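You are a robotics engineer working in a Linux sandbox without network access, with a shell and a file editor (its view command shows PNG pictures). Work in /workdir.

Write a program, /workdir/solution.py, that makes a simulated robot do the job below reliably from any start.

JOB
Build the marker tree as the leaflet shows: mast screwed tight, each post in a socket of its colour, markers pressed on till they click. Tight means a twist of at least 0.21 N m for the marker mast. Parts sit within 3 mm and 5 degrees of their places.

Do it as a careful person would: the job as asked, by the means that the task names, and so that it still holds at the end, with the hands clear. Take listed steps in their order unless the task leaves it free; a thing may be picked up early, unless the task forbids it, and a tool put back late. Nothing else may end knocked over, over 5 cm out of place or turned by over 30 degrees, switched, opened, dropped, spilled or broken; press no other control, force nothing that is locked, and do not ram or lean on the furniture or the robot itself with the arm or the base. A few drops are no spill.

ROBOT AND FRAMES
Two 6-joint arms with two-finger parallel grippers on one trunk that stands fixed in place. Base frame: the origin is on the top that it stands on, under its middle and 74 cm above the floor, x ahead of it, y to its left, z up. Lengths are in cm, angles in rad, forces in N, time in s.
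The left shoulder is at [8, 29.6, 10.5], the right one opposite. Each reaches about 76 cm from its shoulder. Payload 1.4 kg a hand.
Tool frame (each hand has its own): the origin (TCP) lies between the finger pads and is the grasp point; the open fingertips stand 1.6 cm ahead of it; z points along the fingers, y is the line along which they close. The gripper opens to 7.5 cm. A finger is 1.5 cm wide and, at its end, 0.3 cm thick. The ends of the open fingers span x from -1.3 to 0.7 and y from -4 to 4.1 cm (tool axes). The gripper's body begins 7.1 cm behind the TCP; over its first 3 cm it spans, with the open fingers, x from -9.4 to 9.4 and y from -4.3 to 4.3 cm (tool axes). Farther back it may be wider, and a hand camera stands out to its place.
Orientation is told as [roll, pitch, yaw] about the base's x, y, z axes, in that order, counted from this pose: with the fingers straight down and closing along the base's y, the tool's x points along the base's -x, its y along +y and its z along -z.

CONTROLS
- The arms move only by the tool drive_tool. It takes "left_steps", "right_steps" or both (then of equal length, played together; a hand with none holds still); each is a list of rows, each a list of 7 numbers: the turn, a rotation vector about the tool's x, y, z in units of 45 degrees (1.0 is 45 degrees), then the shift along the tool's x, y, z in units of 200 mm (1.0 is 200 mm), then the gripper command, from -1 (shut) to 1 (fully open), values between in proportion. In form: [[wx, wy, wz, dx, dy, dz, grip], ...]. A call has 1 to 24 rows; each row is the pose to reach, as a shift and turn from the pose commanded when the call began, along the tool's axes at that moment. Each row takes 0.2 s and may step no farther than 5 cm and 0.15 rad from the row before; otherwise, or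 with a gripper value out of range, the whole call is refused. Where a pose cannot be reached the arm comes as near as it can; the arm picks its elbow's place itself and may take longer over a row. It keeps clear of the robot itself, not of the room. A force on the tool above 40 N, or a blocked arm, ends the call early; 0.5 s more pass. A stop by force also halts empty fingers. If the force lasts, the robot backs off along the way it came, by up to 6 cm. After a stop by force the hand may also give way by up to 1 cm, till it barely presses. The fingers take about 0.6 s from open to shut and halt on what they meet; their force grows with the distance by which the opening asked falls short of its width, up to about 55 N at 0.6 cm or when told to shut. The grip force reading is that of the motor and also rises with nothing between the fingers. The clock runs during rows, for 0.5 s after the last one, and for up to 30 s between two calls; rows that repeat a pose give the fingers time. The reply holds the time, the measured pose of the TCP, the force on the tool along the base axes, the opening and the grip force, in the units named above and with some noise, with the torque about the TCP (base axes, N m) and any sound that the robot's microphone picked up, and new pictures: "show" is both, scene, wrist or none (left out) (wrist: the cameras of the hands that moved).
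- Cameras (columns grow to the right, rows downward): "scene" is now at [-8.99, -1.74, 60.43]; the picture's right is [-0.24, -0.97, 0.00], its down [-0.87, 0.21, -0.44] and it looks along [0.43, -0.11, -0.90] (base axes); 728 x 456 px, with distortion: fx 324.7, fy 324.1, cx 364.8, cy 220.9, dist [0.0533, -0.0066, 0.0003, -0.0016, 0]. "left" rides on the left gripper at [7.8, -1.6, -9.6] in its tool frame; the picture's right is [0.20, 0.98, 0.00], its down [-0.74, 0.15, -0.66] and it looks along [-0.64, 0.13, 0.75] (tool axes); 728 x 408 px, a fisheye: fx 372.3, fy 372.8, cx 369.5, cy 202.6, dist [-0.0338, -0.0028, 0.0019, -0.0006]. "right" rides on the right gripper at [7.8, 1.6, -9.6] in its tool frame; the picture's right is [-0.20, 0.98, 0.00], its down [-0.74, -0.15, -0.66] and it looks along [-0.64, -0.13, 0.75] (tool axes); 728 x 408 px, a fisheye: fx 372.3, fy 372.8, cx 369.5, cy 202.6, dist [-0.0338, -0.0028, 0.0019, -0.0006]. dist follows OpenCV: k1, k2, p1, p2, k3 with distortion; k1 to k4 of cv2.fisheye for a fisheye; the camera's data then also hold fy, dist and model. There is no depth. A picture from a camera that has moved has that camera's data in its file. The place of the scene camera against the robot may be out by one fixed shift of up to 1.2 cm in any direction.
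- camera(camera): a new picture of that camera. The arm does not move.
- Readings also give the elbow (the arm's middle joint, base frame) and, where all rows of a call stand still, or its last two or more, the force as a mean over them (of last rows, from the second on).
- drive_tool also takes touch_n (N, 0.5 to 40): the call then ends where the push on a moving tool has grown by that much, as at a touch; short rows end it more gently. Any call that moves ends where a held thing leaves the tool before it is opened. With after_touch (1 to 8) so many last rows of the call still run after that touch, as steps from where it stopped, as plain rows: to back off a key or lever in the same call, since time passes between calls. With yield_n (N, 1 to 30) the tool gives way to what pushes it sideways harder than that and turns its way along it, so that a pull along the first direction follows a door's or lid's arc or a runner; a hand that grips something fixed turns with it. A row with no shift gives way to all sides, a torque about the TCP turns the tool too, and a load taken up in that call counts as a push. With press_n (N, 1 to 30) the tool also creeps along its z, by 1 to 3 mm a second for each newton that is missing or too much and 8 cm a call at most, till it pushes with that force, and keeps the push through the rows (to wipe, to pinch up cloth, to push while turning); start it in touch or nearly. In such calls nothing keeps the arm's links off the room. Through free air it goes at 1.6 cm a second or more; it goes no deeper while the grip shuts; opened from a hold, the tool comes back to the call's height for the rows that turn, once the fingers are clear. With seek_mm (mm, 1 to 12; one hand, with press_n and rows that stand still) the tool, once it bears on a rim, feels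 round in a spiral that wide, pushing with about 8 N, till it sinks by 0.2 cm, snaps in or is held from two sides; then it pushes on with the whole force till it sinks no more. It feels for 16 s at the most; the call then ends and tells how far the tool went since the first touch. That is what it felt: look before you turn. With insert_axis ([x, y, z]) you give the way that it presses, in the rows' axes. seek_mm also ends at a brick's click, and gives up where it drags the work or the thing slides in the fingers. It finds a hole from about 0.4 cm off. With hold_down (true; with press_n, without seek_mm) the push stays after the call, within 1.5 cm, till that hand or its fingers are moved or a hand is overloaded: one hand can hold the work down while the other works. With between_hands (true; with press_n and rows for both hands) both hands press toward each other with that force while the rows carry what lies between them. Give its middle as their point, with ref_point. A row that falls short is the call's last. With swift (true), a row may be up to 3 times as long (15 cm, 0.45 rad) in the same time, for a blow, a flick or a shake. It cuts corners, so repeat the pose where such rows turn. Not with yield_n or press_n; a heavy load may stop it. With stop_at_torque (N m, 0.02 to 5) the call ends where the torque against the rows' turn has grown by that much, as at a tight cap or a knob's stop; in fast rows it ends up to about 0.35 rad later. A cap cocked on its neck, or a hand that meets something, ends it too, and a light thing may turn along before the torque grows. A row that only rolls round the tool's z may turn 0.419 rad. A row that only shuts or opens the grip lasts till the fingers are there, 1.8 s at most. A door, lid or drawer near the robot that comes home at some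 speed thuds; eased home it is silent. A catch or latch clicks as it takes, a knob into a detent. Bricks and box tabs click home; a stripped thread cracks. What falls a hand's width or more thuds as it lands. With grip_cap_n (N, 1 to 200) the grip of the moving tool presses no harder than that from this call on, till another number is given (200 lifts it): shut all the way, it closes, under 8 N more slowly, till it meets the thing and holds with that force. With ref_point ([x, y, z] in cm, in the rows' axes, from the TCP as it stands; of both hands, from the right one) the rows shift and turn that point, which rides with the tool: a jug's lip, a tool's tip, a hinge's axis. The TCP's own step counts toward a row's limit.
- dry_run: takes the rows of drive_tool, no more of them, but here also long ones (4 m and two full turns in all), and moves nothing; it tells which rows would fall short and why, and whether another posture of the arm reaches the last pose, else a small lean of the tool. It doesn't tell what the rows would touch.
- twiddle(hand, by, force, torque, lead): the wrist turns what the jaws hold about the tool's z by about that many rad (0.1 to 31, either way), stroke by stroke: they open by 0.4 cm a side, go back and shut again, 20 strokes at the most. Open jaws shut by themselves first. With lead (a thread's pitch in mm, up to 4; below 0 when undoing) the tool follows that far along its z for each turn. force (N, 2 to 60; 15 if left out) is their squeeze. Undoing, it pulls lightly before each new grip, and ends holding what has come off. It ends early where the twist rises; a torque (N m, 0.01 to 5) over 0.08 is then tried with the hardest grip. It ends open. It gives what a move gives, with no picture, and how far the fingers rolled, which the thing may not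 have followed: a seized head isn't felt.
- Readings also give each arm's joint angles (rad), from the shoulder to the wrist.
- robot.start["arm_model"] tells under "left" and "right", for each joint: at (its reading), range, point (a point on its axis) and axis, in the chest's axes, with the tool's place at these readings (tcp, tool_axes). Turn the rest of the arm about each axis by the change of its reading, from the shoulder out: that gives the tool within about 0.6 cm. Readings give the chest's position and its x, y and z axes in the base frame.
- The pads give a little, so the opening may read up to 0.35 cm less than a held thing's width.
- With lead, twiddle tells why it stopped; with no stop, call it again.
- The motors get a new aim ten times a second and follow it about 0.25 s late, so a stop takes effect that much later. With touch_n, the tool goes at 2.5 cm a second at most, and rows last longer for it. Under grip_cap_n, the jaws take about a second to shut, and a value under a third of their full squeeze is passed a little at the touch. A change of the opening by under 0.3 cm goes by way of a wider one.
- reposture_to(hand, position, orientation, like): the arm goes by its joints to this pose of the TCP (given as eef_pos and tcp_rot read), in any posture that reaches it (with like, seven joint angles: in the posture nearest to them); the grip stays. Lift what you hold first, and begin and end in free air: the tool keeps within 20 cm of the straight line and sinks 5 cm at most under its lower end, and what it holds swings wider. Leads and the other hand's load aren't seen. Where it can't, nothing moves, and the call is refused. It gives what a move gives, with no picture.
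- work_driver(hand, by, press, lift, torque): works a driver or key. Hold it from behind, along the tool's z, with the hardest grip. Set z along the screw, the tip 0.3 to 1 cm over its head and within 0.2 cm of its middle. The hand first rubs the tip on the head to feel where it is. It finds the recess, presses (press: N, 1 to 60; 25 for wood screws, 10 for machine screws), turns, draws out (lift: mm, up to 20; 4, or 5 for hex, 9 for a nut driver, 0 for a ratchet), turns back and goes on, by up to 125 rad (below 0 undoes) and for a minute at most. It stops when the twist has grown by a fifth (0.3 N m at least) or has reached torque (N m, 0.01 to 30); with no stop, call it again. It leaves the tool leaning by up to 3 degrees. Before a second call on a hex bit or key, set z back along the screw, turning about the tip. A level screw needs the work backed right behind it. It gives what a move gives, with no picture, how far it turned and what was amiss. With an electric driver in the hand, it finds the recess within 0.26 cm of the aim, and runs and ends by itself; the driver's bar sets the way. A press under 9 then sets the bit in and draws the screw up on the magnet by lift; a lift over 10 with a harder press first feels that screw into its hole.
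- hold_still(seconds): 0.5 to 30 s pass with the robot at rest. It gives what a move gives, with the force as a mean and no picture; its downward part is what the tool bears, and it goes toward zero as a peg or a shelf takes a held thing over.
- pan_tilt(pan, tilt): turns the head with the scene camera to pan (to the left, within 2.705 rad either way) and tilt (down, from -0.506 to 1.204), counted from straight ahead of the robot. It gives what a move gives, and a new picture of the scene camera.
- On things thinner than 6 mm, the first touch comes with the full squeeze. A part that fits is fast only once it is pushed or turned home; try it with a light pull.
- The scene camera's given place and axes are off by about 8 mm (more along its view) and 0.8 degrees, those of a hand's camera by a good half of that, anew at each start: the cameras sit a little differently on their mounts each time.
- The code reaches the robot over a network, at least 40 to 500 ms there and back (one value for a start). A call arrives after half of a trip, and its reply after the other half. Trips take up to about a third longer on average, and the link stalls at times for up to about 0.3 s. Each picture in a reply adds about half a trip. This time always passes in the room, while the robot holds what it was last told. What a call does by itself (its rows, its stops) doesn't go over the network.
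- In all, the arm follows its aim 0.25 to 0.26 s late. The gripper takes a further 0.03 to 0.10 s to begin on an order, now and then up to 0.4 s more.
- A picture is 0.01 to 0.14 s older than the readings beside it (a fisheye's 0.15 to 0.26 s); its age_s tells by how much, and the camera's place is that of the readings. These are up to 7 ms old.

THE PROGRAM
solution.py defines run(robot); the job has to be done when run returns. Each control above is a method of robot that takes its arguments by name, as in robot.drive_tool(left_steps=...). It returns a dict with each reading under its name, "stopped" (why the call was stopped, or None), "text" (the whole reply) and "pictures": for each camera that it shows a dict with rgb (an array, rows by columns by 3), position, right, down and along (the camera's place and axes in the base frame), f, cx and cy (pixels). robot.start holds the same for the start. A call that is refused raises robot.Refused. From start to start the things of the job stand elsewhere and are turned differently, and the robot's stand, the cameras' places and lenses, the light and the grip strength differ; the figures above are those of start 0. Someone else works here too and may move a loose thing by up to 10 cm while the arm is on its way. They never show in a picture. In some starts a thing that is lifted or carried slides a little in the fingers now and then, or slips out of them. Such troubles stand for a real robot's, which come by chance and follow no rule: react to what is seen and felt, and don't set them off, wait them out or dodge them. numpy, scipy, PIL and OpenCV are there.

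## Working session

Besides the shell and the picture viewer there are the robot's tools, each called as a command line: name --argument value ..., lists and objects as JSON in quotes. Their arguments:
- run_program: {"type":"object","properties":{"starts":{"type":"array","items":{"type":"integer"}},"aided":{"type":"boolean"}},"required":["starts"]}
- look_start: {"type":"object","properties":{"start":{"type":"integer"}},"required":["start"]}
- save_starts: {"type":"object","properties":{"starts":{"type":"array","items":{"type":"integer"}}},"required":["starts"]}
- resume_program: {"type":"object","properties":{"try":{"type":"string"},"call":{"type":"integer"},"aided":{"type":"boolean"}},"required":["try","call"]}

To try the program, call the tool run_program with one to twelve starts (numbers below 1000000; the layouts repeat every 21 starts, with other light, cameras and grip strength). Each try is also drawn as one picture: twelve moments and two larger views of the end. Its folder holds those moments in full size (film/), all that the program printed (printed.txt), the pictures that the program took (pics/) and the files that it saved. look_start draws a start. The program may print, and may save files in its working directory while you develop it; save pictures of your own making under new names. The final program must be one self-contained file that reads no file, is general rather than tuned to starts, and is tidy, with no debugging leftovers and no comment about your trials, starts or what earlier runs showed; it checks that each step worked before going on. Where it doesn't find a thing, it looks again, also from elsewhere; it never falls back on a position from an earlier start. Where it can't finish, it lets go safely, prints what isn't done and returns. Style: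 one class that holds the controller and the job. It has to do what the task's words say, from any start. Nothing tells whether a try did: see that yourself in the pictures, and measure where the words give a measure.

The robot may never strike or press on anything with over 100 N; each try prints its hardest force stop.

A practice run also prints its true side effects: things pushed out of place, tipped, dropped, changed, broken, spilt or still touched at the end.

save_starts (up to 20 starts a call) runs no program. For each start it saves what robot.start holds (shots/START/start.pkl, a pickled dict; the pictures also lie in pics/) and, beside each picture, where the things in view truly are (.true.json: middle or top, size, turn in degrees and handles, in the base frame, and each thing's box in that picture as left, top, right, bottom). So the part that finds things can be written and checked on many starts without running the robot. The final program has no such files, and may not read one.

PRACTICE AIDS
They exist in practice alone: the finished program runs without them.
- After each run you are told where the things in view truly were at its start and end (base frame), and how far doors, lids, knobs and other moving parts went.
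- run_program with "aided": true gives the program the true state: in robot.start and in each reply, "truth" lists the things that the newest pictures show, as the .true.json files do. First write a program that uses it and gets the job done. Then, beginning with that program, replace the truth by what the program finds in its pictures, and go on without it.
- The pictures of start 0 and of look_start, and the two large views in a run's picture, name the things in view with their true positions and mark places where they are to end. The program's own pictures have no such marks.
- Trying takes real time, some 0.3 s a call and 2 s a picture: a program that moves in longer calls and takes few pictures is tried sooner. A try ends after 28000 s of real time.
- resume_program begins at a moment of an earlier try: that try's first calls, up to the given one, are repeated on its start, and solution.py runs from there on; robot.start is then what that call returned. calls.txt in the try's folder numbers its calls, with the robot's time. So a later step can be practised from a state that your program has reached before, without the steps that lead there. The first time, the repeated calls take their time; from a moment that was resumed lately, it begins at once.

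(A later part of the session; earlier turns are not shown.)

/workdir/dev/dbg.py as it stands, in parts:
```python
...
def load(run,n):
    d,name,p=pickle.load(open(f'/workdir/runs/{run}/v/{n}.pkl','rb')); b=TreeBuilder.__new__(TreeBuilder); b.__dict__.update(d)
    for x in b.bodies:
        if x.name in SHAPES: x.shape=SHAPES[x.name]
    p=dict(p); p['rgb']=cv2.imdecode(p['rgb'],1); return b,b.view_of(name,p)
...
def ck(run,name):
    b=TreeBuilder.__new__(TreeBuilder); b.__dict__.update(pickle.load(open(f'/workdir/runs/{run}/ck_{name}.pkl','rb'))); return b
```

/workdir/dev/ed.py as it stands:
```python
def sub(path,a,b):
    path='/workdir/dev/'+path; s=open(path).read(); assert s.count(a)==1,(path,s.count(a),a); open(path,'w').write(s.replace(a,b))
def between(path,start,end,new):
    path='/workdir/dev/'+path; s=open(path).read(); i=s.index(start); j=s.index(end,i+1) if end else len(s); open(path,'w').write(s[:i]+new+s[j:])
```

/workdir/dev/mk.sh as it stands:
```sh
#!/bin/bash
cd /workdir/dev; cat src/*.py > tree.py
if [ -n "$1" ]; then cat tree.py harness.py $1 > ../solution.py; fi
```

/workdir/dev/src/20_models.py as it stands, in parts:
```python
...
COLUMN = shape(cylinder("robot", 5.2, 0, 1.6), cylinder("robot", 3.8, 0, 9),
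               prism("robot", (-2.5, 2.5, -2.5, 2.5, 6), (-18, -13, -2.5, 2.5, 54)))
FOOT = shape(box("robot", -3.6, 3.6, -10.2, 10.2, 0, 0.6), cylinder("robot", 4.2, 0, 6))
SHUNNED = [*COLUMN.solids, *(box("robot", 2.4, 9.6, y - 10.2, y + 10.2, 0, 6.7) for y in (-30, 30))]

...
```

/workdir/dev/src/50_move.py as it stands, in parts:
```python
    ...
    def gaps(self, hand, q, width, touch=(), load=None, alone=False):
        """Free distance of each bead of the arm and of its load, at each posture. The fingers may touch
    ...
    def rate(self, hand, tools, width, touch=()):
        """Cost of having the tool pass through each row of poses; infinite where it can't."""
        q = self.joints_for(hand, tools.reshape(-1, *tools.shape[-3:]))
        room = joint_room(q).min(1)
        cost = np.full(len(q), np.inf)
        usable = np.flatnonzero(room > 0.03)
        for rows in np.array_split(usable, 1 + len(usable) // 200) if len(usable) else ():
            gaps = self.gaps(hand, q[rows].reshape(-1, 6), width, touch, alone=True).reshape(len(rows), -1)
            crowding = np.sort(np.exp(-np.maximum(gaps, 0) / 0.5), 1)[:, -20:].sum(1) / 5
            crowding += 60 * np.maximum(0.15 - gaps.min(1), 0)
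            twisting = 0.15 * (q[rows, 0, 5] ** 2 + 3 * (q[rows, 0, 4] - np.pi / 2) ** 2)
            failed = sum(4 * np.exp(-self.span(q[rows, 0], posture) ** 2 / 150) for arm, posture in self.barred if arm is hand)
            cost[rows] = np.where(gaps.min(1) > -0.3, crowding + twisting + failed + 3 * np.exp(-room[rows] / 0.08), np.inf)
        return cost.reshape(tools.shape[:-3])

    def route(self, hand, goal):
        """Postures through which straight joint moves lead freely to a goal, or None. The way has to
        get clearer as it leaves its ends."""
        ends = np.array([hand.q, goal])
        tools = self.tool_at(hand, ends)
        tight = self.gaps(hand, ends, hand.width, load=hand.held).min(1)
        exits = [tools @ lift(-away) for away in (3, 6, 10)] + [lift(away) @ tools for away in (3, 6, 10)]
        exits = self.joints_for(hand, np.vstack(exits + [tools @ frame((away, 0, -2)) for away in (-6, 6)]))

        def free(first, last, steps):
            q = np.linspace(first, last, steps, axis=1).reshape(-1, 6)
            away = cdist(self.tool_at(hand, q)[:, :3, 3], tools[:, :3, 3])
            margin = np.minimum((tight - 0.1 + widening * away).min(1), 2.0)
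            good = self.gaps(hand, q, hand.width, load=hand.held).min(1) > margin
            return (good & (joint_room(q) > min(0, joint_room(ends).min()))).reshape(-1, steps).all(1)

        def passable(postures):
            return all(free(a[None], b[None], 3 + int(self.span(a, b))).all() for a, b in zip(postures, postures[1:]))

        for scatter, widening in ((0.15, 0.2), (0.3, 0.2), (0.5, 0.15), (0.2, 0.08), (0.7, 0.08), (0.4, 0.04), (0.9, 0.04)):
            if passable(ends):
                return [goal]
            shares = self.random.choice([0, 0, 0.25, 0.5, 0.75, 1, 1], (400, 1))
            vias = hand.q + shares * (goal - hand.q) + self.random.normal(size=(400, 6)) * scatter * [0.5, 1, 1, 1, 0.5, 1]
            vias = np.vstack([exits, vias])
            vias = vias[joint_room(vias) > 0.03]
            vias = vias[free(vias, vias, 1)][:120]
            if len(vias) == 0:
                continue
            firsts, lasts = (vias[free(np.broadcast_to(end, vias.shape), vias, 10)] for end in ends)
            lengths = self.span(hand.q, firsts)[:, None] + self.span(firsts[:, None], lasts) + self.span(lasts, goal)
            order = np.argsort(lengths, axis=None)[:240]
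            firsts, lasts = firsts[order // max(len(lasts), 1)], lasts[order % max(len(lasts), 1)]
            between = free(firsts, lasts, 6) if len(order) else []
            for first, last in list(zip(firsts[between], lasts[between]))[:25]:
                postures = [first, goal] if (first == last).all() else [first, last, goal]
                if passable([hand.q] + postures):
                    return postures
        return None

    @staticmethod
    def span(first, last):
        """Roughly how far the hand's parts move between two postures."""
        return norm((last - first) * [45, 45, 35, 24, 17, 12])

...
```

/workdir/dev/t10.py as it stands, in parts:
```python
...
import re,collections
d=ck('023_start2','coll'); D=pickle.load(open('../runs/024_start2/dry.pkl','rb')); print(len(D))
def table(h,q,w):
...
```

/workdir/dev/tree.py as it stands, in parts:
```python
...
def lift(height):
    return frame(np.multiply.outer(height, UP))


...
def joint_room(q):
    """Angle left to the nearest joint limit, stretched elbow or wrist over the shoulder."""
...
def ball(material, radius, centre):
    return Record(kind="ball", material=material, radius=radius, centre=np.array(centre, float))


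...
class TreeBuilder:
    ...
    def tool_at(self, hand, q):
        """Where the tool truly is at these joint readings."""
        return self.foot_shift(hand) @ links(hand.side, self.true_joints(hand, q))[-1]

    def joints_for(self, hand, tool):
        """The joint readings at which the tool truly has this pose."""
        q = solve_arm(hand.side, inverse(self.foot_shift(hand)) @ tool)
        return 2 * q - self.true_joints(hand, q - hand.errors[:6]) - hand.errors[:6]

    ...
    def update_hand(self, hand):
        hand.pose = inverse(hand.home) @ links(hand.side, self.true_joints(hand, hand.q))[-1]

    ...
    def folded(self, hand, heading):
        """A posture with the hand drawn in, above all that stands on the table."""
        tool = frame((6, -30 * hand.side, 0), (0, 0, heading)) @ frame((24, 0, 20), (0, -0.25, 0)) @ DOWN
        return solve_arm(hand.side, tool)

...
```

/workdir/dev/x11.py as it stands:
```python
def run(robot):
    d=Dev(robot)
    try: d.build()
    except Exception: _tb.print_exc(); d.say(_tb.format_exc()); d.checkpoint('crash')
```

```bash
cd /workdir/dev; python - <<'E'
from ed import *
between('src/50_move.py',"    def route(self, hand, goal):","    @staticmethod\n    def span",'''    def route(self, hand, goal):
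        """Postures through which straight joint moves lead freely to a goal, or None. Trees of short
        moves grow from both ends till they meet. The way has to get clearer as it leaves its ends."""
        ends = np.array([hand.q, goal])
        tools = self.tool_at(hand, ends)
        tight = self.gaps(hand, ends, hand.width, load=hand.held).min(1)

        def free(first, last, steps):
            if len(first) == 0:
                return np.zeros(0, bool)
            q = np.linspace(last, first, steps, endpoint=False, axis=1).reshape(-1, 6)
            away = cdist(self.tool_at(hand, q)[:, :3, 3], tools[:, :3, 3])
            margin = np.minimum((tight - 0.1 + widening * away).min(1), 2.0)
            good = self.gaps(hand, q, hand.width, load=hand.held).min(1) > margin
            return (good & (joint_room(q) > min(0.03, joint_room(ends).min() - 0.01))).reshape(-1, steps).all(1)

        def shortened(way):
            for far in range(len(way) - 1, 0, -1):
                if free(way[:1], way[far:far + 1], 3 + int(self.span(way[0], way[far]))):
                    rest = shortened(way[far:]) if far < len(way) - 1 else []
                    return None if rest is None else [way[far]] + rest
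            return None

        exits = np.vstack([[tools @ lift(-away), lift(away) @ tools] for away in (3, 6, 10)]).reshape(-1, 4, 4)
        nodes, trails, fresh = ends, [[0], [1]], np.arange(2)
        for widening in np.geomspace(0.22, 0.03, 40):
            trees = np.array([trail[0] for trail in trails])
            apart = self.span(nodes[fresh, None], nodes) + 1e4 * (trees[fresh, None] == trees)
            order = np.argsort(apart.min(1))[:30]
            firsts, lasts = fresh[order], apart.argmin(1)[order]
            joined = free(nodes[firsts], nodes[lasts], 12)
            for first, last in list(zip(firsts[joined], lasts[joined]))[:4]:
                out, back = sorted([trails[first], trails[last]])
                postures = shortened(nodes[out + back[::-1]])
                if postures is not None:
                    return postures
            aims = np.vstack([self.joints_for(hand, exits)[:12 * (len(nodes) == 2)], self.wander(hand, ends, nodes)])
            aims = aims[joint_room(aims) > 0.03]
            apart = self.span(aims[:, None], nodes) + 1e4 * (trees != self.random.integers(2, size=(len(aims), 1)))
            roots = apart.argmin(1)
            aims = nodes[roots] + (aims - nodes[roots]) * np.minimum(15 / apart.min(1, keepdims=True), 1)
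            for steps in (1, 12):
                good = free(nodes[roots], aims, steps)
                roots, aims = roots[good], aims[good]
            fresh = len(nodes) + np.arange(len(aims))
            trails += [trails[root] + [node] for root, node in zip(roots, fresh)]
            nodes = np.vstack([nodes, aims])
        return None

    def wander(self, hand, ends, nodes, count=50):
        """Random postures: near known ones, between two ends, and with the arm drawn in on the way."""
        between = ends[0] + self.random.random((count, 1)) * (ends[1] - ends[0])
        drawn_in = between * [1, 0, 0, 0, 0, 1] + [0, -0.7, 2, 1.2, np.pi / 2, 0]
        scatter = self.random.normal(size=(3 * count, 6)) * self.random.uniform(0.1, 0.7, (3 * count, 1))
        return np.vstack([self.random.choice(nodes, count), between, drawn_in]) + scatter * [0.5, 1, 1, 1, 0.7, 1.3]

''')
sub('src/20_models.py',"SHUNNED = [*COLUMN.solids, *(box","SHUNNED = [*COLUMN.solids, ball(\"robot\", 8, (-11, 0, 59)),\n           *(box")
E
./mk.sh x11.py
cat > t11.py <<'E'
from dbg import *
import importlib.util
b=ck('023_start2','coll'); L,R=b.hands
def T(h,q0,q1,label=''):
    h.q=np.array(q0); b.update_hand(h); t=time.process_time(); r=b.route(h,np.array(q1))
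    print(label,None if r is None else (len(r),round(sum(b.span(a,c) for a,c in zip([h.q]+r,r))),round(b.span(h.q,np.array(q1)))),f'{time.process_time()-t:.1f}s', None if r is None else np.array(r[:-1]).round(1).tolist())
R.q=b.folded(R,-1.2); b.update_hand(R); f=b.folded(L,-.4)
for g in ([2.33,.28,1.6,1.16,1.78,-1.72],[2.35,.25,1.64,1.06,2.2,1.41],[2.36,.24,1.58,1.04,1.89,1.05]):
    for k in range(2): T(L,f,g)
L.q=f; b.update_hand(L)
for g in ([2.3,.32,1.49,1.38,1.56,-1.86],[2.33,.18,1.71,1.06,1.97,1.]):
    for k in range(2): T(R,b.folded(R,-1.2),g)
E
OMP_NUM_THREADS=1 python t11.py | sed 's/np.float64//g'
```

```text
 None 5.0s None
 None 5.0s None
 (5, 144, 92) 2.1s [[2.1, -0.5, 2.0, 1.4, 1.6, 1.4], [2.4, -0.2, 1.8, 1.2, 1.6, 0.8], [2.3, -0.2, 2.0, 1.0, 1.6, 1.4], [2.4, 0.1, 1.8, 0.8, 1.7, 1.2]]
 (3, 144, 92) 1.4s [[2.2, -0.7, 2.1, 1.4, 1.6, 0.9], [2.5, -0.1, 1.7, 0.9, 1.6, 1.5]]
 (4, 140, 91) 0.8s [[1.6, -0.6, 2.0, 1.3, 1.8, 0.8], [2.1, -0.5, 2.1, 1.3, 1.5, 0.5], [2.6, 0.2, 1.8, 1.0, 1.8, 1.1]]
 (5, 157, 91) 1.8s [[1.9, -0.6, 2.0, 1.3, 1.6, 0.9], [2.4, -0.5, 1.6, 1.1, 1.5, 1.3], [2.6, 0.1, 1.3, 1.0, 1.5, 0.9], [2.6, 0.3, 1.3, 1.1, 1.8, 1.1]]
 None 5.6s None
 None 5.6s None
 (6, 220, 160) 2.5s [[1.7, -0.5, 1.8, 1.4, 1.5, 0.7], [1.9, -0.6, 1.8, 1.2, 1.6, 1.1], [2.1, -0.7, 2.1, 1.1, 1.7, 1.2], [2.3, -0.4, 2.2, 1.1, 1.7, 1.0], [2.5, 0.2, 1.8, 0.9, 1.4, 0.9]]
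 (3, 221, 160) 5.9s [[2.4, -0.6, 2.0, 1.5, 1.6, 1.1], [2.8, -0.3, 1.7, 1.1, 1.7, 0.3]]
```

```bash
cd /workdir/dev; python - <<'E'
from ed import *
sub('src/50_move.py',"between = ends[0] + self.random.random((count, 1)) * (ends[1] - ends[0])","between = ends[0] + self.random.uniform(-0.3, 1.3, (count, 1)) * (ends[1] - ends[0])")
sub('src/50_move.py',"np.geomspace(0.22, 0.03, 40)","np.geomspace(0.22, 0.03, 60)")
sub('src/50_move.py',"twisting = 0.15 * (q[rows, 0, 5] ** 2 + 3 * (q[rows, 0, 4] - np.pi / 2) ** 2)","heading, *_, bend, roll = q[rows, 0].T\n            twisting = 0.15 * roll ** 2 + 0.45 * (bend - np.pi / 2) ** 2 + 4 * np.maximum(heading - 1.8, 0)")
E
./mk.sh x11.py
cat >> t11.py <<'E'
b,v=load('023_start2',46); L,R=b.hands; q=L.q
for g in ([1.02,-.08,2.13,.42,1.46,-.06],[1.19,.09,1.91,.77,2.08,1.06],[.87,.18,1.81,.93,.93,-1.23]):
    for k in range(2): T(L,q,g,'held')
E
OMP_NUM_THREADS=1 python t11.py | sed 's/np.float64//g' | cut -c1-200
```

```text
 (4, 192, 92) 1.9s [[2.5, -0.7, 2.0, 1.3, 1.5, -1.8], [2.8, 0.1, 1.3, 1.2, 1.7, -0.6], [2.5, 0.5, 1.5, 1.2, 2.0, -1.8]]
 (5, 177, 92) 3.2s [[2.5, -0.7, 2.0, 1.3, 1.6, -1.4], [2.7, -0.3, 1.8, 1.1, 1.5, -1.8], [2.7, 0.3, 1.7, 1.2, 1.5, -1.8], [2.4, 0.4, 1.4, 1.2, 1.6, -1.8]]
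 (4, 152, 92) 0.9s [[1.9, -0.6, 2.1, 1.3, 1.6, 1.2], [2.6, -0.1, 2.0, 1.3, 1.8, 1.5], [2.6, 0.2, 1.6, 0.9, 2.5, 1.7]]
 (5, 162, 92) 1.0s [[1.6, -0.5, 2.0, 1.3, 1.5, 0.8], [1.9, -0.6, 2.0, 1.2, 1.6, 1.0], [2.7, -0.5, 2.1, 1.0, 1.7, 1.7], [2.4, 0.2, 1.8, 0.5, 2.0, 1.5]]
 (3, 146, 91) 0.8s [[2.0, -0.6, 1.9, 1.3, 1.6, 0.8], [2.8, -0.0, 1.8, 1.0, 1.9, 1.1]]
 (4, 163, 91) 0.9s [[1.6, -0.8, 2.1, 1.1, 1.8, 0.7], [2.4, -0.5, 2.0, 1.1, 1.6, 1.0], [2.8, 0.3, 1.5, 0.9, 1.9, 1.5]]
 (6, 233, 161) 2.2s [[1.9, -0.6, 2.2, 1.3, 1.6, -1.5], [2.5, -0.3, 2.0, 1.2, 1.6, -1.4], [2.7, -0.1, 1.9, 1.2, 1.5, -1.5], [2.7, 0.2, 1.7, 1.2, 1.6, -1.4], [2.6, 0.4, 1.5, 1.3, 1.7, -1.9]]
 (4, 238, 161) 3.2s [[2.5, -0.7, 2.0, 1.3, 1.4, -1.7], [2.8, -0.1, 1.6, 1.2, 1.1, -1.9], [2.5, 0.4, 1.4, 1.4, 1.5, -1.8]]
 (4, 210, 160) 0.8s [[2.2, -0.7, 2.0, 1.2, 1.7, 0.8], [2.6, -0.3, 2.1, 1.0, 1.8, 0.9], [2.5, 0.0, 2.0, 0.9, 1.9, 0.9]]
 (4, 221, 160) 1.8s [[1.7, -0.6, 2.3, 1.2, 2.0, 1.0], [2.6, -0.6, 2.2, 1.2, 1.5, 1.1], [2.5, -0.0, 1.9, 1.1, 1.8, 1.1]]
held (5, 135, 67) 0.8s [[2.6, 0.2, 1.5, 1.0, 2.0, 0.8], [2.7, -0.3, 1.8, 0.9, 1.7, 1.6], [2.0, -0.5, 2.0, 1.2, 1.6, 0.8], [1.7, -0.6, 2.1, 1.2, 1.6, 0.5]]
held (6, 149, 67) 1.1s [[2.5, 0.3, 1.4, 1.3, 2.2, 1.5], [2.7, 0.0, 1.5, 1.2, 2.2, 1.3], [2.4, -0.4, 1.8, 1.1, 1.9, 1.0], [2.0, -0.8, 2.0, 1.0, 1.8, 0.8], [1.3, -0.6, 2.0, 0.9, 1.6, 0.3]]
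held (5, 137, 52) 0.9s [[2.8, 0.0, 1.6, 1.1, 1.9, 1.4], [2.2, -0.5, 2.3, 1.0, 1.8, 1.4], [1.8, -0.6, 2.3, 0.9, 1.9, 1.0], [1.2, -0.2, 2.1, 0.9, 1.9, 0.8]]
held (7, 146, 52) 2.6s [[2.5, 0.3, 1.4, 1.3, 2.2, 1.5], [2.6, 0.0, 1.4, 1.3, 1.8, 1.4], [2.4, -0.2, 1.7, 1.3, 1.7, 1.4], [2.2, -0.3, 1.9, 1.3, 1.6, 1.3], [2.0, -0.6, 2.0, 1.2, 1.5, 1.3], [1.1, -0.5, 2
held (5, 140, 75) 1.2s [[2.5, 0.1, 1.9, 0.9, 2.3, 1.6], [2.6, -0.2, 1.9, 1.0, 2.0, 1.8], [2.2, -0.6, 1.8, 1.3, 1.6, 1.1], [1.3, -0.3, 1.7, 1.4, 1.8, 0.0]]
held (4, 147, 75) 2.4s [[2.5, 0.0, 1.9, 1.0, 2.0, 1.2], [2.5, -0.7, 2.1, 1.2, 1.6, 1.4], [1.3, -0.6, 1.9, 1.1, 1.4, -0.2]]
```

run_program --starts '[2,3,4]' --aided true

```text
start 2: the program ran to its end; ended at 2338 s after 825 calls; force stops 0; side effects: none; picture: runs/025_start2/film.png
truly, at the start (base frame, cm): marker spider middle [22.9, -6.6, 1.0], turned -77.0 degrees; clamp collar middle [-5.3, -8.9, 0.5], turned -109.0 degrees; red post middle [42.2, -29.5, 3.5], turned -45.0 degrees; yellow post middle [49.2, -36.5, 4.5], turned -45.0 degrees; red post middle [52.6, -39.9, 3.5], turned -45.0 degrees; blue post middle [45.7, -33.0, 5.6], turned -45.0 degrees; marker mast middle [-12.3, -2.9, 5.4], turned -129.0 degrees; small marker middle [28.1, -28.0, 1.0], turned -70.0 degrees; small marker middle [29.4, -35.2, 1.0], turned 130.0 degrees; small marker middle [39.1, -14.7, 1.0], turned 138.0 degrees; small marker middle [49.8, -28.8, 1.0], turned -87.0 degrees; small marker middle [69.2, -30.8, 1.0], turned 34.0 degrees; small marker middle [34.0, -39.1, 1.0], turned -139.0 degrees; large marker middle [15.6, 9.1, 1.5], turned -167.0 degrees; leaflet middle [52.1, 5.5, 13.3], turned -52.0 degrees
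truly, at the end (base frame, cm): marker spider middle [32.0, -22.3, 3.3], turned -45.0 degrees; clamp collar middle [31.3, -21.7, 4.0], turned 167.0 degrees; red post middle [37.3, -27.6, 5.6], turned -75.0 degrees; blue post middle [23.5, -23.6, 7.8], turned -43.0 degrees; yellow post middle [33.6, -14.2, 6.6], turned 86.0 degrees; red post middle [26.4, -17.4, 5.6], turned 6.0 degrees; blue post middle [37.0, -19.9, 7.7], turned 39.0 degrees; yellow post middle [30.0, -27.4, 6.7], turned -90.0 degrees; marker mast middle [31.3, -21.7, 9.8], turned -115.0 degrees; small marker middle [37.3, -27.6, 8.7], turned 62.0 degrees; small marker middle [26.2, -0.9, 0.9], turned -15.0 degrees; small marker middle [26.4, -17.4, 8.7], turned 137.0 degrees; small marker middle [49.8, -28.8, 1.0], turned -87.0 degrees; small marker middle [69.2, -30.8, 1.0], turned 34.0 degrees; small marker middle [34.0, -39.1, 1.0], turned -139.0 degrees; large marker middle [15.6, 9.1, 1.5], turned -167.0 degrees
survey 112s rp22:1.6 yp24:1.7 bp23:1.7 sm30:1.9 leaf:3.1
[42] grasp: the small marker isn't where it was
[315] insert: the yellow post doesn't go onto its seat
[345] insert: the yellow post doesn't go onto its seat
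[545] grasp: the small marker isn't between the fingers
[548] grasp: the small marker isn't where it was
[562] grasp: the small marker isn't between the fingers
[569] grasp: the small marker isn't between the fingers
[572] grasp: the small marker isn't where it was
[639] search: not found: small marker
[642] grasp: the small marker isn't where it was
[652] grasp: the small marker isn't between the fingers
[655] grasp: the small marker isn't where it was
[720] search: not found: small marker
[757] insert: the small marker doesn't go onto its seat
[788] insert: the small marker doesn't go onto its seat
[813] insert: the small marker doesn't go onto its seat
Stopped: the small marker doesn't go onto its seat. Not done: small marker, small marker, small marker, small marker, large marker
end 2337s calls 825 pics 224 hitches 16

start 3: the program ran to its end; ended at 1366 s after 487 calls; force stops 0; side effects: none; picture: runs/025_start3/film.png
truly, at the start (base frame, cm): marker spider middle [43.0, 28.9, 1.0], turned 32.0 degrees; clamp collar middle [52.9, 45.9, 0.5], turned 142.0 degrees; red post middle [20.0, 7.2, 3.5], turned -135.0 degrees; blue post middle [6.1, -6.6, 5.6], turned -135.0 degrees; yellow post middle [13.0, 0.3, 4.5], turned -135.0 degrees; red post middle [9.6, -3.1, 3.5], turned -135.0 degrees; blue post middle [16.5, 3.8, 5.6], turned -135.0 degrees; yellow post middle [2.7, -10.1, 4.5], turned -135.0 degrees; marker mast middle [25.3, 44.8, 5.4], turned -158.0 degrees; small marker middle [13.8, 7.6, 1.6], turned -85.0 degrees; small marker middle [-5.9, 11.5, 1.0], turned 139.0 degrees; small marker middle [17.7, 20.3, 1.0], turned 154.0 degrees; small marker middle [24.1, 9.9, 1.0], turned -40.0 degrees; small marker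 middle [7.1, -13.6, 1.0], turned -48.0 degrees; large marker middle [47.1, 50.3, 1.5], turned 91.0 degrees; leaflet middle [53.6, 1.8, 13.3], turned -133.0 degrees
truly, at the end (base frame, cm): marker spider middle [27.2, 17.5, 3.3], turned -135.0 degrees; clamp collar middle [27.7, 18.2, 4.0], turned 71.0 degrees; red post middle [21.9, 12.2, 5.7], turned -140.0 degrees; blue post middle [34.8, 44.2, 0.6], turned -55.0 degrees; yellow post middle [35.3, 15.9, 6.7], turned 15.0 degrees; red post middle [32.2, 23.1, 5.7], turned -46.0 degrees; blue post middle [29.5, 12.4, 7.8], turned -174.0 degrees; yellow post middle [22.1, 19.5, 6.7], turned -110.0 degrees; marker mast middle [27.8, 18.2, 9.8], turned 114.0 degrees; small marker middle [13.8, 7.6, 1.6], turned -85.0 degrees; small marker middle [-7.5, -5.7, 1.0], turned -90.0 degrees; small marker middle [-5.9, 11.5, 1.0], turned 139.0 degrees; small marker middle [17.7, 20.3, 1.0], turned 154.0 degrees; small marker middle [24.1, 9.9, 1.0], turned -40.0 degrees; small marker middle [7.1, -13.6, 1.0], turned -48.0 degrees; large marker middle [47.1, 50.3, 1.5], turned 91.0 degrees
survey 88s 
[278] insert: the yellow post doesn't go onto its seat
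[418] insert: the blue post doesn't go onto its seat
[444] insert: the blue post doesn't go onto its seat
[471] insert: the blue post doesn't go onto its seat
[481] grasp: the blue post isn't where it was
[482] mount: no way to grasp the blue post
[483] mount: no way to grasp the blue post
[484] mount: no way to grasp the blue post
[484] recover: the left arm can't reach there
[484] mount: no way to grasp the blue post
[484] recover: the left arm can't reach there
[484] mount: no way to grasp the blue post
[484] recover: the left arm can't reach there
[484] mount: no way to grasp the blue post
[484] recover: the left arm can't reach there
[484] mount: no way to grasp the blue post
[484] recover: the left arm can't reach there
[484] mount: no way to grasp the blue post
[484] recover: the left arm can't reach there
[484] mount: no way to grasp the blue post
[484] recover: the left arm can't reach there
Stopped: no way to grasp the blue post. Not done: blue post, small marker, small marker, small marker, small marker, small marker, small marker, large marker
end 1365s calls 487 pics 115 hitches 14

start 4: the program ran to its end; ended at 1098 s after 427 calls; force stops 0; side effects: none; picture: runs/025_start4/film.png
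truly, at the start (base frame, cm): marker spider middle [28.2, 20.8, 1.0], turned 66.0 degrees; clamp collar middle [6.2, 14.2, 0.5], turned -120.0 degrees; red post middle [24.0, -15.7, 3.5], turned -90.0 degrees; blue post middle [24.0, -35.3, 5.6], turned -90.0 degrees; yellow post middle [24.0, -25.5, 4.5], turned -90.0 degrees; red post middle [24.0, -30.4, 3.5], turned -90.0 degrees; blue post middle [24.0, -20.6, 5.6], turned -90.0 degrees; yellow post middle [24.0, -40.2, 4.5], turned -90.0 degrees; marker mast middle [13.9, 40.1, 5.4], turned 65.0 degrees; small marker middle [32.6, -1.7, 1.0], turned 73.0 degrees; small marker middle [12.7, -7.4, 1.0], turned 96.0 degrees; small marker middle [19.5, -21.6, 1.6], turned 40.0 degrees; small marker middle [34.3, -49.3, 1.0], turned 0.0 degrees; small marker middle [32.0, -7.2, 1.0], turned -132.0 degrees; small marker middle [29.1, -11.9, 1.0], turned 33.0 degrees; large marker middle [23.8, 40.5, 1.5], turned -35.0 degrees
truly, at the end (base frame, cm): marker spider middle [21.8, -3.4, 3.3], turned -90.0 degrees; clamp collar middle [21.8, -2.4, 4.0], turned -122.0 degrees; red post middle [21.7, -10.9, 5.7], turned -115.0 degrees; blue post middle [24.0, -35.3, 5.6], turned -90.0 degrees; yellow post middle [28.7, 1.1, 6.6], turned -26.0 degrees; red post middle [21.5, 4.1, 5.7], turned -11.0 degrees; blue post middle [42.4, -26.9, 0.6], turned -93.0 degrees; yellow post middle [16.8, -5.5, 6.7], turned 83.0 degrees; marker mast middle [21.8, -2.5, 9.8], turned 70.0 degrees; small marker middle [32.6, -1.7, 1.0], turned 73.0 degrees; small marker middle [12.7, -7.4, 1.0], turned 96.0 degrees; small marker middle [21.5, -28.7, 1.6], turned 43.0 degrees; small marker middle [34.3, -49.3, 1.0], turned 0.0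 degrees; small marker middle [32.0, -7.2, 1.0], turned -132.0 degrees; small marker middle [29.1, -11.9, 1.0], turned 33.0 degrees; large marker middle [23.8, 40.5, 1.5], turned -35.0 degrees
survey 78s 
[352] insert: the blue post doesn't go onto its seat
[384] insert: the blue post doesn't go onto its seat
[411] insert: the blue post doesn't go onto its seat
[421] grasp: the blue post isn't where it was
[422] mount: no way to grasp the blue post
[423] mount: no way to grasp the blue post
[424] mount: no way to grasp the blue post
[424] recover: the right arm can't reach there
[424] mount: no way to grasp the blue post
[424] recover: the right arm can't reach there
[424] mount: no way to grasp the blue post
[424] recover: the right arm can't reach there
[424] mount: no way to grasp the blue post
[424] recover: the right arm can't reach there
[424] mount: no way to grasp the blue post
[424] recover: the right arm can't reach there
[424] mount: no way to grasp the blue post
[424] recover: the right arm can't reach there
[424] mount: no way to grasp the blue post
[424] recover: the right arm can't reach there
Stopped: no way to grasp the blue post. Not done: blue post, blue post, small marker, small marker, small marker, small marker, small marker, small marker, large marker
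end 1098s calls 427 pics 102 hitches 13
```

```bash
cd /workdir/dev; cat > tr.sh <<'E'
#!/bin/bash
# tr.sh run from to [pics]
awk -v a=$2 -v b=$3 '{n=substr($1,2)+0} /^\[/{k=(n>=a&&n<=b)} k' /workdir/runs/$1/trace.txt | { if [ -z "$4" ]; then grep -v " pic "; else cat; fi; } | sed -E 's/  +/ /g; s/\[ /[/g; s/ \]/]/g; s/ [0-9]+s\]/]/; s/'"'"'//g' | cut -c1-190
E
chmod +x tr.sh; ./tr.sh 025_start4 316 420 1 | head -120
```

```text
[316] slide {shake: 0.008} miss [-0. -0. -0.] F [-0.5 0.2 -0.5] w 2.77 
[318] slide miss [-0.05 0. -0.24] F [-0.8 -0.2 -0.4] w 1.16 
[319] pic 82 right bp20:93 fing:91 rack:71 spid:95 rp19:76 bp23:77 sm25:88 sm26:98 sm29:96 sm30:0
[319] held [1.38 0.03 3.08] [-0.45 0. -0.89] 
[319] carry righ
[319] travel righ [0.82 -0.04 2. 0.74 1.48 -0.15]
[320] -> True cpu 0.5
[320] insert righ
[321] pic 83 right bp20:86 fing:91 base:83 spid:91 mast:73 coll:89 yp21:89 rp22:85 yp24:79 lm18:89 sm25:99 sm27:95 sm29:99
[321] held [1.35 0.02 3.1] [-0.42 0.01 -0.91] off [0.4 -0.1 3.27] tilt 1.1 sd [0.06 0.14 0.09]
[321] line_up righ 1.78
[322] slide {shake: 0.008} miss [-0.13 -0.04 0.1] F [-1.6 -0.2 -1.2] w 1.16 off [0.04 -0.13 1.88] tilt 0.0 sd [0.06 0.14 0.1]
[323] slide {shake: 0.008} miss [-0.07 0.02 0.03] F [0. 0.5 0.3] w 1.16 off [-0.02 -0.08 1.81] tilt 0.1 sd [0.07 0.14 0.1]
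[324] slide {shake: 0.008} miss [-0.07 0.03 0.05] F [0.3 0.9 0.4] w 1.16 off [-0.03 -0.06 1.83] tilt 0.0 sd [0.07 0.14 0.1]
[325] slide {shake: 0.008} miss [-0.03 0.02 -0.02] F [1.1 0.2 0.2] w 1.16 off [-0.01 -0.03 1.76] tilt 0.1 sd [0.07 0.14 0.1]
[326] pic 84 right bp20:87 fing:91 base:65 spid:88 mast:74 coll:91 yp21:84 rp22:78 yp24:83 lm18:85 sm25:99 sm27:95 sm29:99
[326] held [1.36 0.02 3.08] [-0.42 0.01 -0.91] off [0.06 0.03 1.76] tilt 0.2 sd [0.05 0.12 0.08]
[327] slide {shake: 0.006} miss [-0.02 -0.08 0.4] F [-0.6 -0.1 1.8] w 1.16 off [0.06 -0. 1.53] tilt 0.5 sd [0.06 0.12 0.08]
[328] slide {push: 4, shake: 0.012} miss [-0.09 -0.16 -0.67] F [1.4 0.4 0.1] w 1.16 off [0.2 -0.12 0.76] tilt 0.9 sd [0.06 0.12 0.08]
[329] slide {push: 6.0} miss [-0.07 -0.16 0.33] F [-0.1 -0.6 6.] w 1.16 off [0.19 -0.09 0.33] tilt 0.6 sd [0.06 0.12 0.08]
[330] slide {push: 12} miss [-0.14 -0.23 0.18] F [-1.2 -1.2 12.7] w 1.16 off [0.25 -0.15 0.18] tilt 0.3 sd [0.07 0.13 0.08]
[331] pic 85 right bp20:84 fing:90 base:35 spid:89 mast:76 coll:83 rp19:50 rp22:85 yp24:87 lm18:69 sm25:93 sm27:91 sm29:99
[331] held [1.24 0.02 2.9] [-0.41 0.01 -0.91] off [0.12 -0.1 0.49] tilt 0.9 sd [0.07 0.18 0.07]
[332] slide miss [-0.02 -0.04 -1.49] F [-1.1 -0.7 -7.3] w 1.16 off [0.09 -0.07 0.74] tilt 1.2 sd [0.08 0.18 0.08]
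[332] line_up righ 1.78
[333] slide {shake: 0.008} miss [-0. -0.08 -1.] F [0.4 0.2 -3.8] w 1.16 off [0.12 -0.04 0.78] tilt 1.0 sd [0.08 0.18 0.08]
[334] slide {shake: 0.008} miss [-0.01 -0.1 -0.91] F [0. 0.1 -6.1] w 1.16 off [0.14 -0.03 0.87] tilt 0.8 sd [0.08 0.18 0.08]
[335] slide {shake: 0.008} miss [0. -0.04 0.77] F [-0.4 -0.2 -0.9] w 1.16 off [0.02 0.02 2.55] tilt 0.5 sd [0.08 0.18 0.08]
[336] slide {shake: 0.008} miss [0.01 -0.01 0.61] F [-0.4 0.3 -0.1] w 1.16 off [-0.02 0.04 2.39] tilt 0.6 sd [0.08 0.18 0.08]
[337] pic 86 right bp20:84 fing:92 base:70 spid:92 mast:71 coll:80 yp21:89 rp22:84 yp24:77 lm18:87 sm25:99 sm27:90 sm29:99
[337] held [1.4 0.03 2.99] [-0.42 0.01 -0.91] off [0.05 -0.09 2.19] tilt 0.1 sd [0.04 0.1 0.07]
[338] slide {shake: 0.008} miss [-0.1 -0.02 0.45] F [0.4 -1.1 0.] w 1.16 off [0. -0.09 2.23] tilt 0.2 sd [0.05 0.11 0.07]
[339] slide {shake: 0.008} miss [-0.04 0.11 0.19] F [-1.1 -0.9 0.2] w 1.16 off [-0.13 -0.04 1.97] tilt 0.4 sd [0.05 0.11 0.07]
[340] slide {shake: 0.008} miss [0.01 0.03 0.07] F [0.6 1.1 0.5] w 1.16 off [-0.04 0.01 1.85] tilt 0.3 sd [0.06 0.11 0.07]
[341] pic 87 right bp20:84 fing:90 base:63 spid:88 mast:70 coll:86 yp21:84 rp22:78 yp24:78 lm18:89 sm25:96 sm27:92 sm29:99
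[341] held [1.4 0.03 2.98] [-0.42 0.01 -0.91] off [0.01 0.08 1.85] tilt 0.1 sd [0.04 0.09 0.06]
[342] slide {shake: 0.006} miss [0.07 0.02 0.57] F [-0.7 -1.2 2.2] w 1.16 off [-0.03 0.1 1.7] tilt 0.9 sd [0.05 0.09 0.06]
[343] slide {push: 4, shake: 0.012} miss [0.09 0.02 0.25] F [0.8 0.7 2.9] w 1.16 off [0. 0.1 1.68] tilt 0.2 sd [0.05 0.09 0.06]
[344] slide miss [0.02 -0.05 0.02] F [0. -0.3 -1.] w 1.16 off [0.05 0.01 2.25] tilt 0.2 sd [0.05 0.1 0.07]
[344] line_up righ 1.78
[345] slide {shake: 0.008} miss [0.01 -0.07 0.11] F [-0.9 0.7 -1.5] w 1.16 off [0.05 0.02 1.89] tilt 0.4 sd [0.06 0.1 0.07]
[346] slide {shake: 0.008} miss [0.1 0.02 0.08] F [-1. -0.8 -0.3] w 1.16 off [-0.03 0.09 1.86] tilt 0.1 sd [0.06 0.1 0.07]
[347] slide {shake: 0.008} miss [0.02 0.06 0.04] F [-0.1 -0.7 -0.5] w 1.16 off [-0.07 0.03 1.82] tilt 0.2 sd [0.06 0.1 0.07]
[348] slide {shake: 0.008} miss [-0.01 0.03 -0.01] F [0.2 0.4 -0.7] w 1.16 off [-0.03 -0. 1.77] tilt 0.1 sd [0.06 0.1 0.07]
[349] pic 88 right bp20:84 fing:91 base:77 spid:88 mast:69 coll:83 yp21:79 rp22:79 yp24:80 lm18:85 sm25:99 sm27:94 sm29:99
[349] held [1.41 0.03 2.97] [-0.42 0.01 -0.91] off [-0.05 -0.05 1.77] tilt 0.1 sd [0.04 0.08 0.06]
[350] slide {shake: 0.006} miss [-0.03 0.09 0.58] F [-2.1 -2. 1.4] w 1.16 off [-0.15 -0. 1.71] tilt 0.5 sd [0.04 0.08 0.06]
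[351] slide {push: 4, shake: 0.012} miss [-0.05 0.11 0.25] F [-0.2 0.6 4.7] w 1.16 off [-0.17 -0.04 1.68] tilt 0.3 sd [0.05 0.09 0.06]
[352] slide miss [-0.09 -0.09 -0.13] F [-0.3 1. -0.2] w 1.16 off [0.09 -0.1 2.1] tilt 0.2 sd [0.05 0.09 0.06]
[352] RAISE the blue post doesnt go onto its seat
[352] recover
[353] slide miss [-0.07 -0.08 -0.34] F [-2.8 -1.3 -3.6] w 1.16 off [0.18 -0.18 4.26] tilt 0.6 sd [0.05 0.09 0.06]
[353] mount bp20
[353] carry righ
[353] travel righ [0.77 0.09 1.85 0.97 1.21 -0.88]
[354] -> True cpu 0.1
[354] insert righ
[355] pic 89 right bp20:88 fing:92 base:44 spid:96 mast:76 coll:75 rp19:84 yp21:88 rp22:87 yp24:90 lm18:99 sm25:99 sm27:73 sm28:9
[355] held [1.4 0.03 2.98] [-0.42 0.01 -0.91] off [-0.06 -0.15 3.31] tilt 0.4 sd [0.03 0.07 0.05]
[355] line_up righ 1.78
[356] slide {shake: 0.008} miss [-0.12 0.01 0.1] F [-0.3 1.2 1.] w 1.16 off [-0. -0.13 1.88] tilt 0.1 sd [0.04 0.08 0.05]
[357] slide {shake: 0.008} miss [-0.1 0.02 -0.02] F [-1.3 -0.1 0.2] w 1.16 off [-0.02 -0.11 1.76] tilt 0.1 sd [0.05 0.08 0.06]
[358] slide {shake: 0.008} miss [-0.06 0.07 -0.] F [-0.6 -0.7 -1.4] w 1.16 off [-0.08 -0.06 1.78] tilt 0.2 sd [0.05 0.08 0.06]
[359] slide {shake: 0.008} miss [-0.03 -0.04 -0.03] F [-0.1 -0.2 -0.7] w 1.16 off [0.04 -0.03 1.75] tilt 0.1 sd [0.05 0.08 0.06]
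[360] pic 90 right bp20:88 fing:91 base:28 spid:94 mast:64 coll:59 rp19:78 rp22:85 yp24:77 lm18:83 sm25:91 sm27:69 sm28:11
[360] held [1.41 0.03 2.97] [-0.42 0.01 -0.91] off [0.11 0.03 1.74] tilt 0.2 sd [0.03 0.07 0.05]
[361] slide {shake: 0.008} miss [-0.05 -0.14 0.02] F [-0.4 -0.3 -0.6] w 1.16 off [0.14 -0.04 1.8] tilt 0.1 sd [0.04 0.07 0.05]
[362] slide {shake: 0.008} miss [-0.03 0.04 0.03] F [0.2 0.9 -0.1] w 1.16 off [-0.05 -0.04 1.81] tilt 0.2 sd [0.04 0.07 0.05]
[363] slide {shake: 0.008} miss [0.03 0.01 0.02] F [0. -0.2 0.2] w 1.16 off [-0.01 0.03 1.8] tilt 0.1 sd [0.05 0.07 0.05]
[364] pic 91 right bp20:87 fing:91 base:46 spid:95 mast:62 coll:69 rp19:79 rp22:85 yp24:75 lm18:88 sm25:93 sm27:69 sm28:15
[364] held [1.42 0.04 2.97] [-0.42 0.01 -0.91] off [-0.04 -0.01 1.79] tilt 0.1 sd [0.03 0.06 0.05]
[365] slide {shake: 0.006} miss [0.02 0.08 0.58] F [-1.3 -0.9 2.7] w 1.16 off [-0.1 0.04 1.71] tilt 0.5 sd [0.04 0.07 0.05]
[366] slide {push: 4, shake: 0.012} miss [0.03 0.06 0.24] F [1. 0.9 5.3] w 1.16 off [-0.08 0.04 1.67] tilt 0.3 sd [0.04 0.07 0.05]
[367] slide miss [-0.04 -0.01 -0.09] F [-0.2 0.3 -1.2] w 1.16 off [0.02 -0.06 2.14] tilt 0.3 sd [0.05 0.07 0.05]
[367] line_up righ 1.78
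[368] slide {shake: 0.008} miss [0.05 0. 0.03] F [0. 0.2 0.] w 1.16 off [-0. 0.06 1.81] tilt 0.1 sd [0.05 0.07 0.05]
[369] pic 92 right bp20:87 fing:90 base:35 spid:96 mast:67 coll:68 rp19:77 rp22:86 yp24:78 lm18:87 sm25:99 sm27:69 sm28:13
[369] held [1.42 0.04 2.96] [-0.42 0.01 -0.91] off [0.03 0.07 1.82] tilt 0.2 sd [0.03 0.06 0.04]
[370] slide {shake: 0.008} miss [0.11 0.03 0.] F [0.1 -0.3 -0.1] w 1.16 off [-0.03 0.12 1.78] tilt 0.3 sd [0.04 0.06 0.05]
[371] slide {shake: 0.008} miss [-0.07 -0.02 0.02] F [0.3 -1.1 -0.3] w 1.16 off [0.03 -0.08 1.8] tilt 0.2 sd [0.04 0.07 0.05]
[372] slide {shake: 0.008} miss [-0.05 -0.01 0.01] F [0.5 0.7 -0.6] w 1.16 off [0.01 -0.05 1.79] tilt 0.0 sd [0.04 0.07 0.05]
[373] pic 93 right bp20:87 fing:92 base:46 spid:94 mast:68 coll:68 rp19:78 rp22:84 yp24:75 lm18:83 sm25:93 sm27:71 sm28:16
[373] held [1.43 0.04 2.96] [-0.42 0.01 -0.91] off [-0.04 -0.1 1.78] tilt 0.0 sd [0.03 0.06 0.04]
[374] slide {shake: 0.008} miss [-0.12 -0.01 0.01] F [-1.7 -0.4 -0.6] w 1.16 off [0.01 -0.12 1.79] tilt 0.0 sd [0.04 0.06 0.04]
[375] slide {shake: 0.008} miss [0.01 0. -0.01] F [-0.7 0. -1.1] w 1.16 off [-0.01 0.01 1.77] tilt 0.1 sd [0.04 0.07 0.05]
[376] pic 94 right bp20:88 fing:91 base:42 spid:94 mast:71 coll:60 rp19:81 rp22:86 yp24:74 lm18:99 sm25:93 sm27:71 sm28:11
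[376] held [1.43 0.04 2.95] [-0.42 0.01 -0.91] off [-0.01 -0.01 1.78] tilt 0.1 sd [0.03 0.06 0.04]
[377] slide {shake: 0.006} miss [0.06 0.01 0.6] F [0.4 0.5 4.] w 1.16 off [-0.07 0.04 1.73] tilt 0.6 sd [0.04 0.06 0.04]
[378] slide {push: 4, shake: 0.012} miss [0.09 -0. 0.27] F [-1.2 0.2 4.3] w 1.16 off [-0.05 0.06 1.7] tilt 0.3 sd [0.04 0.06 0.05]
[379] slide miss [-0.05 -0.07 -0.12] F [-0.1 -1.2 -1.7] w 1.16 off [0.07 -0.06 2.11] tilt 0.3 sd [0.04 0.07 0.05]
[379] line_up righ 1.78
[380] slide {shake: 0.008} miss [0.02 -0.02 -0.] F [-0.2 0.5 -0.7] w 1.16 off [0.01 0.02 1.78] tilt 0.2 sd [0.05 0.07 0.05]
[381] pic 95 right bp20:89 fing:91 base:38 spid:96 mast:63 coll:69 rp19:80 rp22:85 yp24:76 lm18:87 sm25:93 sm27:74 sm28:11
[381] held [1.44 0.04 2.95] [-0.42 0.01 -0.91] off [0.01 0.01 1.77] tilt 0.2 sd [0.03 0.06 0.04]
[382] slide {shake: 0.006} miss [0.04 0.06 0.61] F [0.4 0.1 3.4] w 1.16 off [-0.03 0.04 1.74] tilt 0.6 sd [0.04 0.06 0.04]
[383] slide {push: 4, shake: 0.012} miss [0.04 0.06 0.26] F [-1.1 -0.9 4.4] w 1.16 off [-0.03 0.03 1.69] tilt 0.6 sd [0.04 0.06 0.05]
[384] slide miss [0.04 -0.05 -0.14] F [0.2 0.5 0.1] w 1.16 off [0.05 0.03 2.09] tilt 0.2 sd [0.04 0.07 0.05]
[384] RAISE the blue post doesnt go onto its seat
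[384] recover
[385] slide miss [-0.05 -0.12 -0.31] F [0. 0.8 -1.] w 1.16 off [0.18 -0.02 4.28] tilt 0.3 sd [0.05 0.07 0.05]
[385] mount bp20
[385] carry righ
[385] travel righ [0.87 -0.01 1.97 0.78 1.68 0.29]
[386] -> True cpu 0.1
[386] insert righ
[387] pic 96 right bp20:89 fing:89 spid:95 mast:67 coll:99 yp21:82 rp22:85 lm18:84 sm25:99 sm27:73 sm29:95
[387] held [1.43 0.04 2.96] [-0.42 0.01 -0.91] off [0.22 -0.02 3.27] tilt 0.5 sd [0.03 0.05 0.04]
[387] line_up righ 1.78
[388] slide {shake: 0.008} miss [-0.11 -0.12 -0.03] F [-1.5 -0.7 -0.6] w 1.16 off [0.12 -0.11 1.75] tilt 0.1 sd [0.04 0.06 0.04]
[389] slide {shake: 0.008} miss [-0.13 0. 0.01] F [1. 1.3 0.6] w 1.16 off [0. -0.14 1.79] tilt 0.2 sd [0.04 0.06 0.05]
[390] slide {shake: 0.008} miss [-0.14 -0.01 -0.02] F [-1. -0.1 -1.3] w 1.16 off [0.02 -0.15 1.76] tilt 0.2 sd [0.04 0.06 0.05]
[391] slide {shake: 0.008} miss [-0.13 -0.08 -0.01] F [0.2 -0.6 -0.3] w 1.16 off [0.09 -0.12 1.77] tilt 0.2 sd [0.05 0.06 0.05]
[392] pic 97 right bp20:93 fing:84 base:48 spid:92 mast:68 coll:95 rp19:65 yp21:79 rp22:80 yp24:73 lm18:83 sm25:96 sm27:89 sm29:99
[392] held [1.43 0.04 2.97] [-0.42 0.01 -0.91] off [0.09 -0.12 1.74] tilt 0.3 sd [0.02 0.05 0.04]
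[393] slide {shake: 0.008} miss [-0.05 -0. 0.03] F [-1.1 -0.1 -0.4] w 1.16 off [0.01 -0.03 1.81] tilt 0.3 sd [0.03 0.06 0.04]
[394] pic 98 right bp20:92 fing:88 base:54 spid:93 mast:67 coll:94 rp19:58 yp21:78 rp22:86 yp24:74 lm18:66 sm25:96 sm27:82 sm29:99
[394] held [1.42 0.04 2.98] [-0.42 0.01 -0.91] off [0.03 0.01 1.8] tilt 0.3 sd [0.02 0.05 0.04]
[395] slide {shake: 0.006} miss [0.02 0.04 0.59] F [-0.9 -0.3 2.8] w 1.16 off [-0.06 0.05 1.72] tilt 0.6 sd [0.04 0.06 0.04]
[396] slide {push: 4, shake: 0.012} miss [0.01 0.04 0.26] F [-0.2 0.7 5.9] w 1.16 off [-0.05 0.03 1.69] tilt 0.4 sd [0.04 0.06 0.04]
[397] slide miss [-0.13 -0.13 -0.16] F [0.9 0.6 -0.5] w 1.16 off [0.14 -0.14 2.07] tilt 0.3 sd [0.05 0.06 0.05]
```

```bash
cd /workdir/runs; for s in 2 3 4; do stat -c '%y %n' 025_start$s/solution.py 025_start$s/v/1.pkl 025_start$s/ck_survey.pkl 025_start$s/trace.txt 025_start$s/film.png | cut -c12-19,36-; done; ls -l --time-style=full-iso 025_start4/v | sort -k7 | awk '{print substr($7,1,8),$9}' | head -40 | tr '\n' ' '; du -sh 025_start2; df -h /workdir | tail -1
```

```text
00:37:20 025_start2/solution.py
00:37:21 025_start2/v/1.pkl
00:38:38 025_start2/ck_survey.pkl
01:28:23 025_start2/trace.txt
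00:00:00 025_start2/film.png
00:37:19 025_start3/solution.py
00:37:20 025_start3/v/1.pkl
00:38:20 025_start3/ck_survey.pkl
01:12:09 025_start3/trace.txt
00:00:00 025_start3/film.png
00:37:19 025_start4/solution.py
00:37:20 025_start4/v/1.pkl
00:38:18 025_start4/ck_survey.pkl
01:08:34 025_start4/trace.txt
00:00:00 025_start4/film.png
  00:37:20 1.pkl 00:37:20 2.pkl 00:37:20 3.pkl 00:37:24 4.pkl 00:37:33 5.pkl 00:37:36 6.pkl 00:37:41 7.pkl 00:37:44 8.pkl 00:37:49 9.pkl 00:37:54 10.pkl 00:38:01 11.pkl 00:38:07 12.pkl 00:38:12 13.pkl 00:38:17 14.pkl 00:38:30 15.pkl 00:38:34 16.pkl 00:38:40 17.pkl 00:38:54 18.pkl 00:39:01 19.pkl 00:39:20 20.pkl 00:39:38 21.pkl 00:39:56 22.pkl 00:40:09 23.pkl 00:40:16 24.pkl 00:40:23 25.pkl 00:40:28 26.pkl 00:40:37 27.pkl 00:40:45 28.pkl 00:40:53 29.pkl 00:41:06 30.pkl 00:41:14 31.pkl 00:41:37 32.pkl 00:41:44 33.pkl 00:41:53 34.pkl 00:42:06 35.pkl 00:42:19 36.pkl 00:42:30 37.pkl 00:42:52 38.pkl 00:43:25 39.pkl 260M	025_start2
/dev/vda        252G  3.0G   79G   4% /
```

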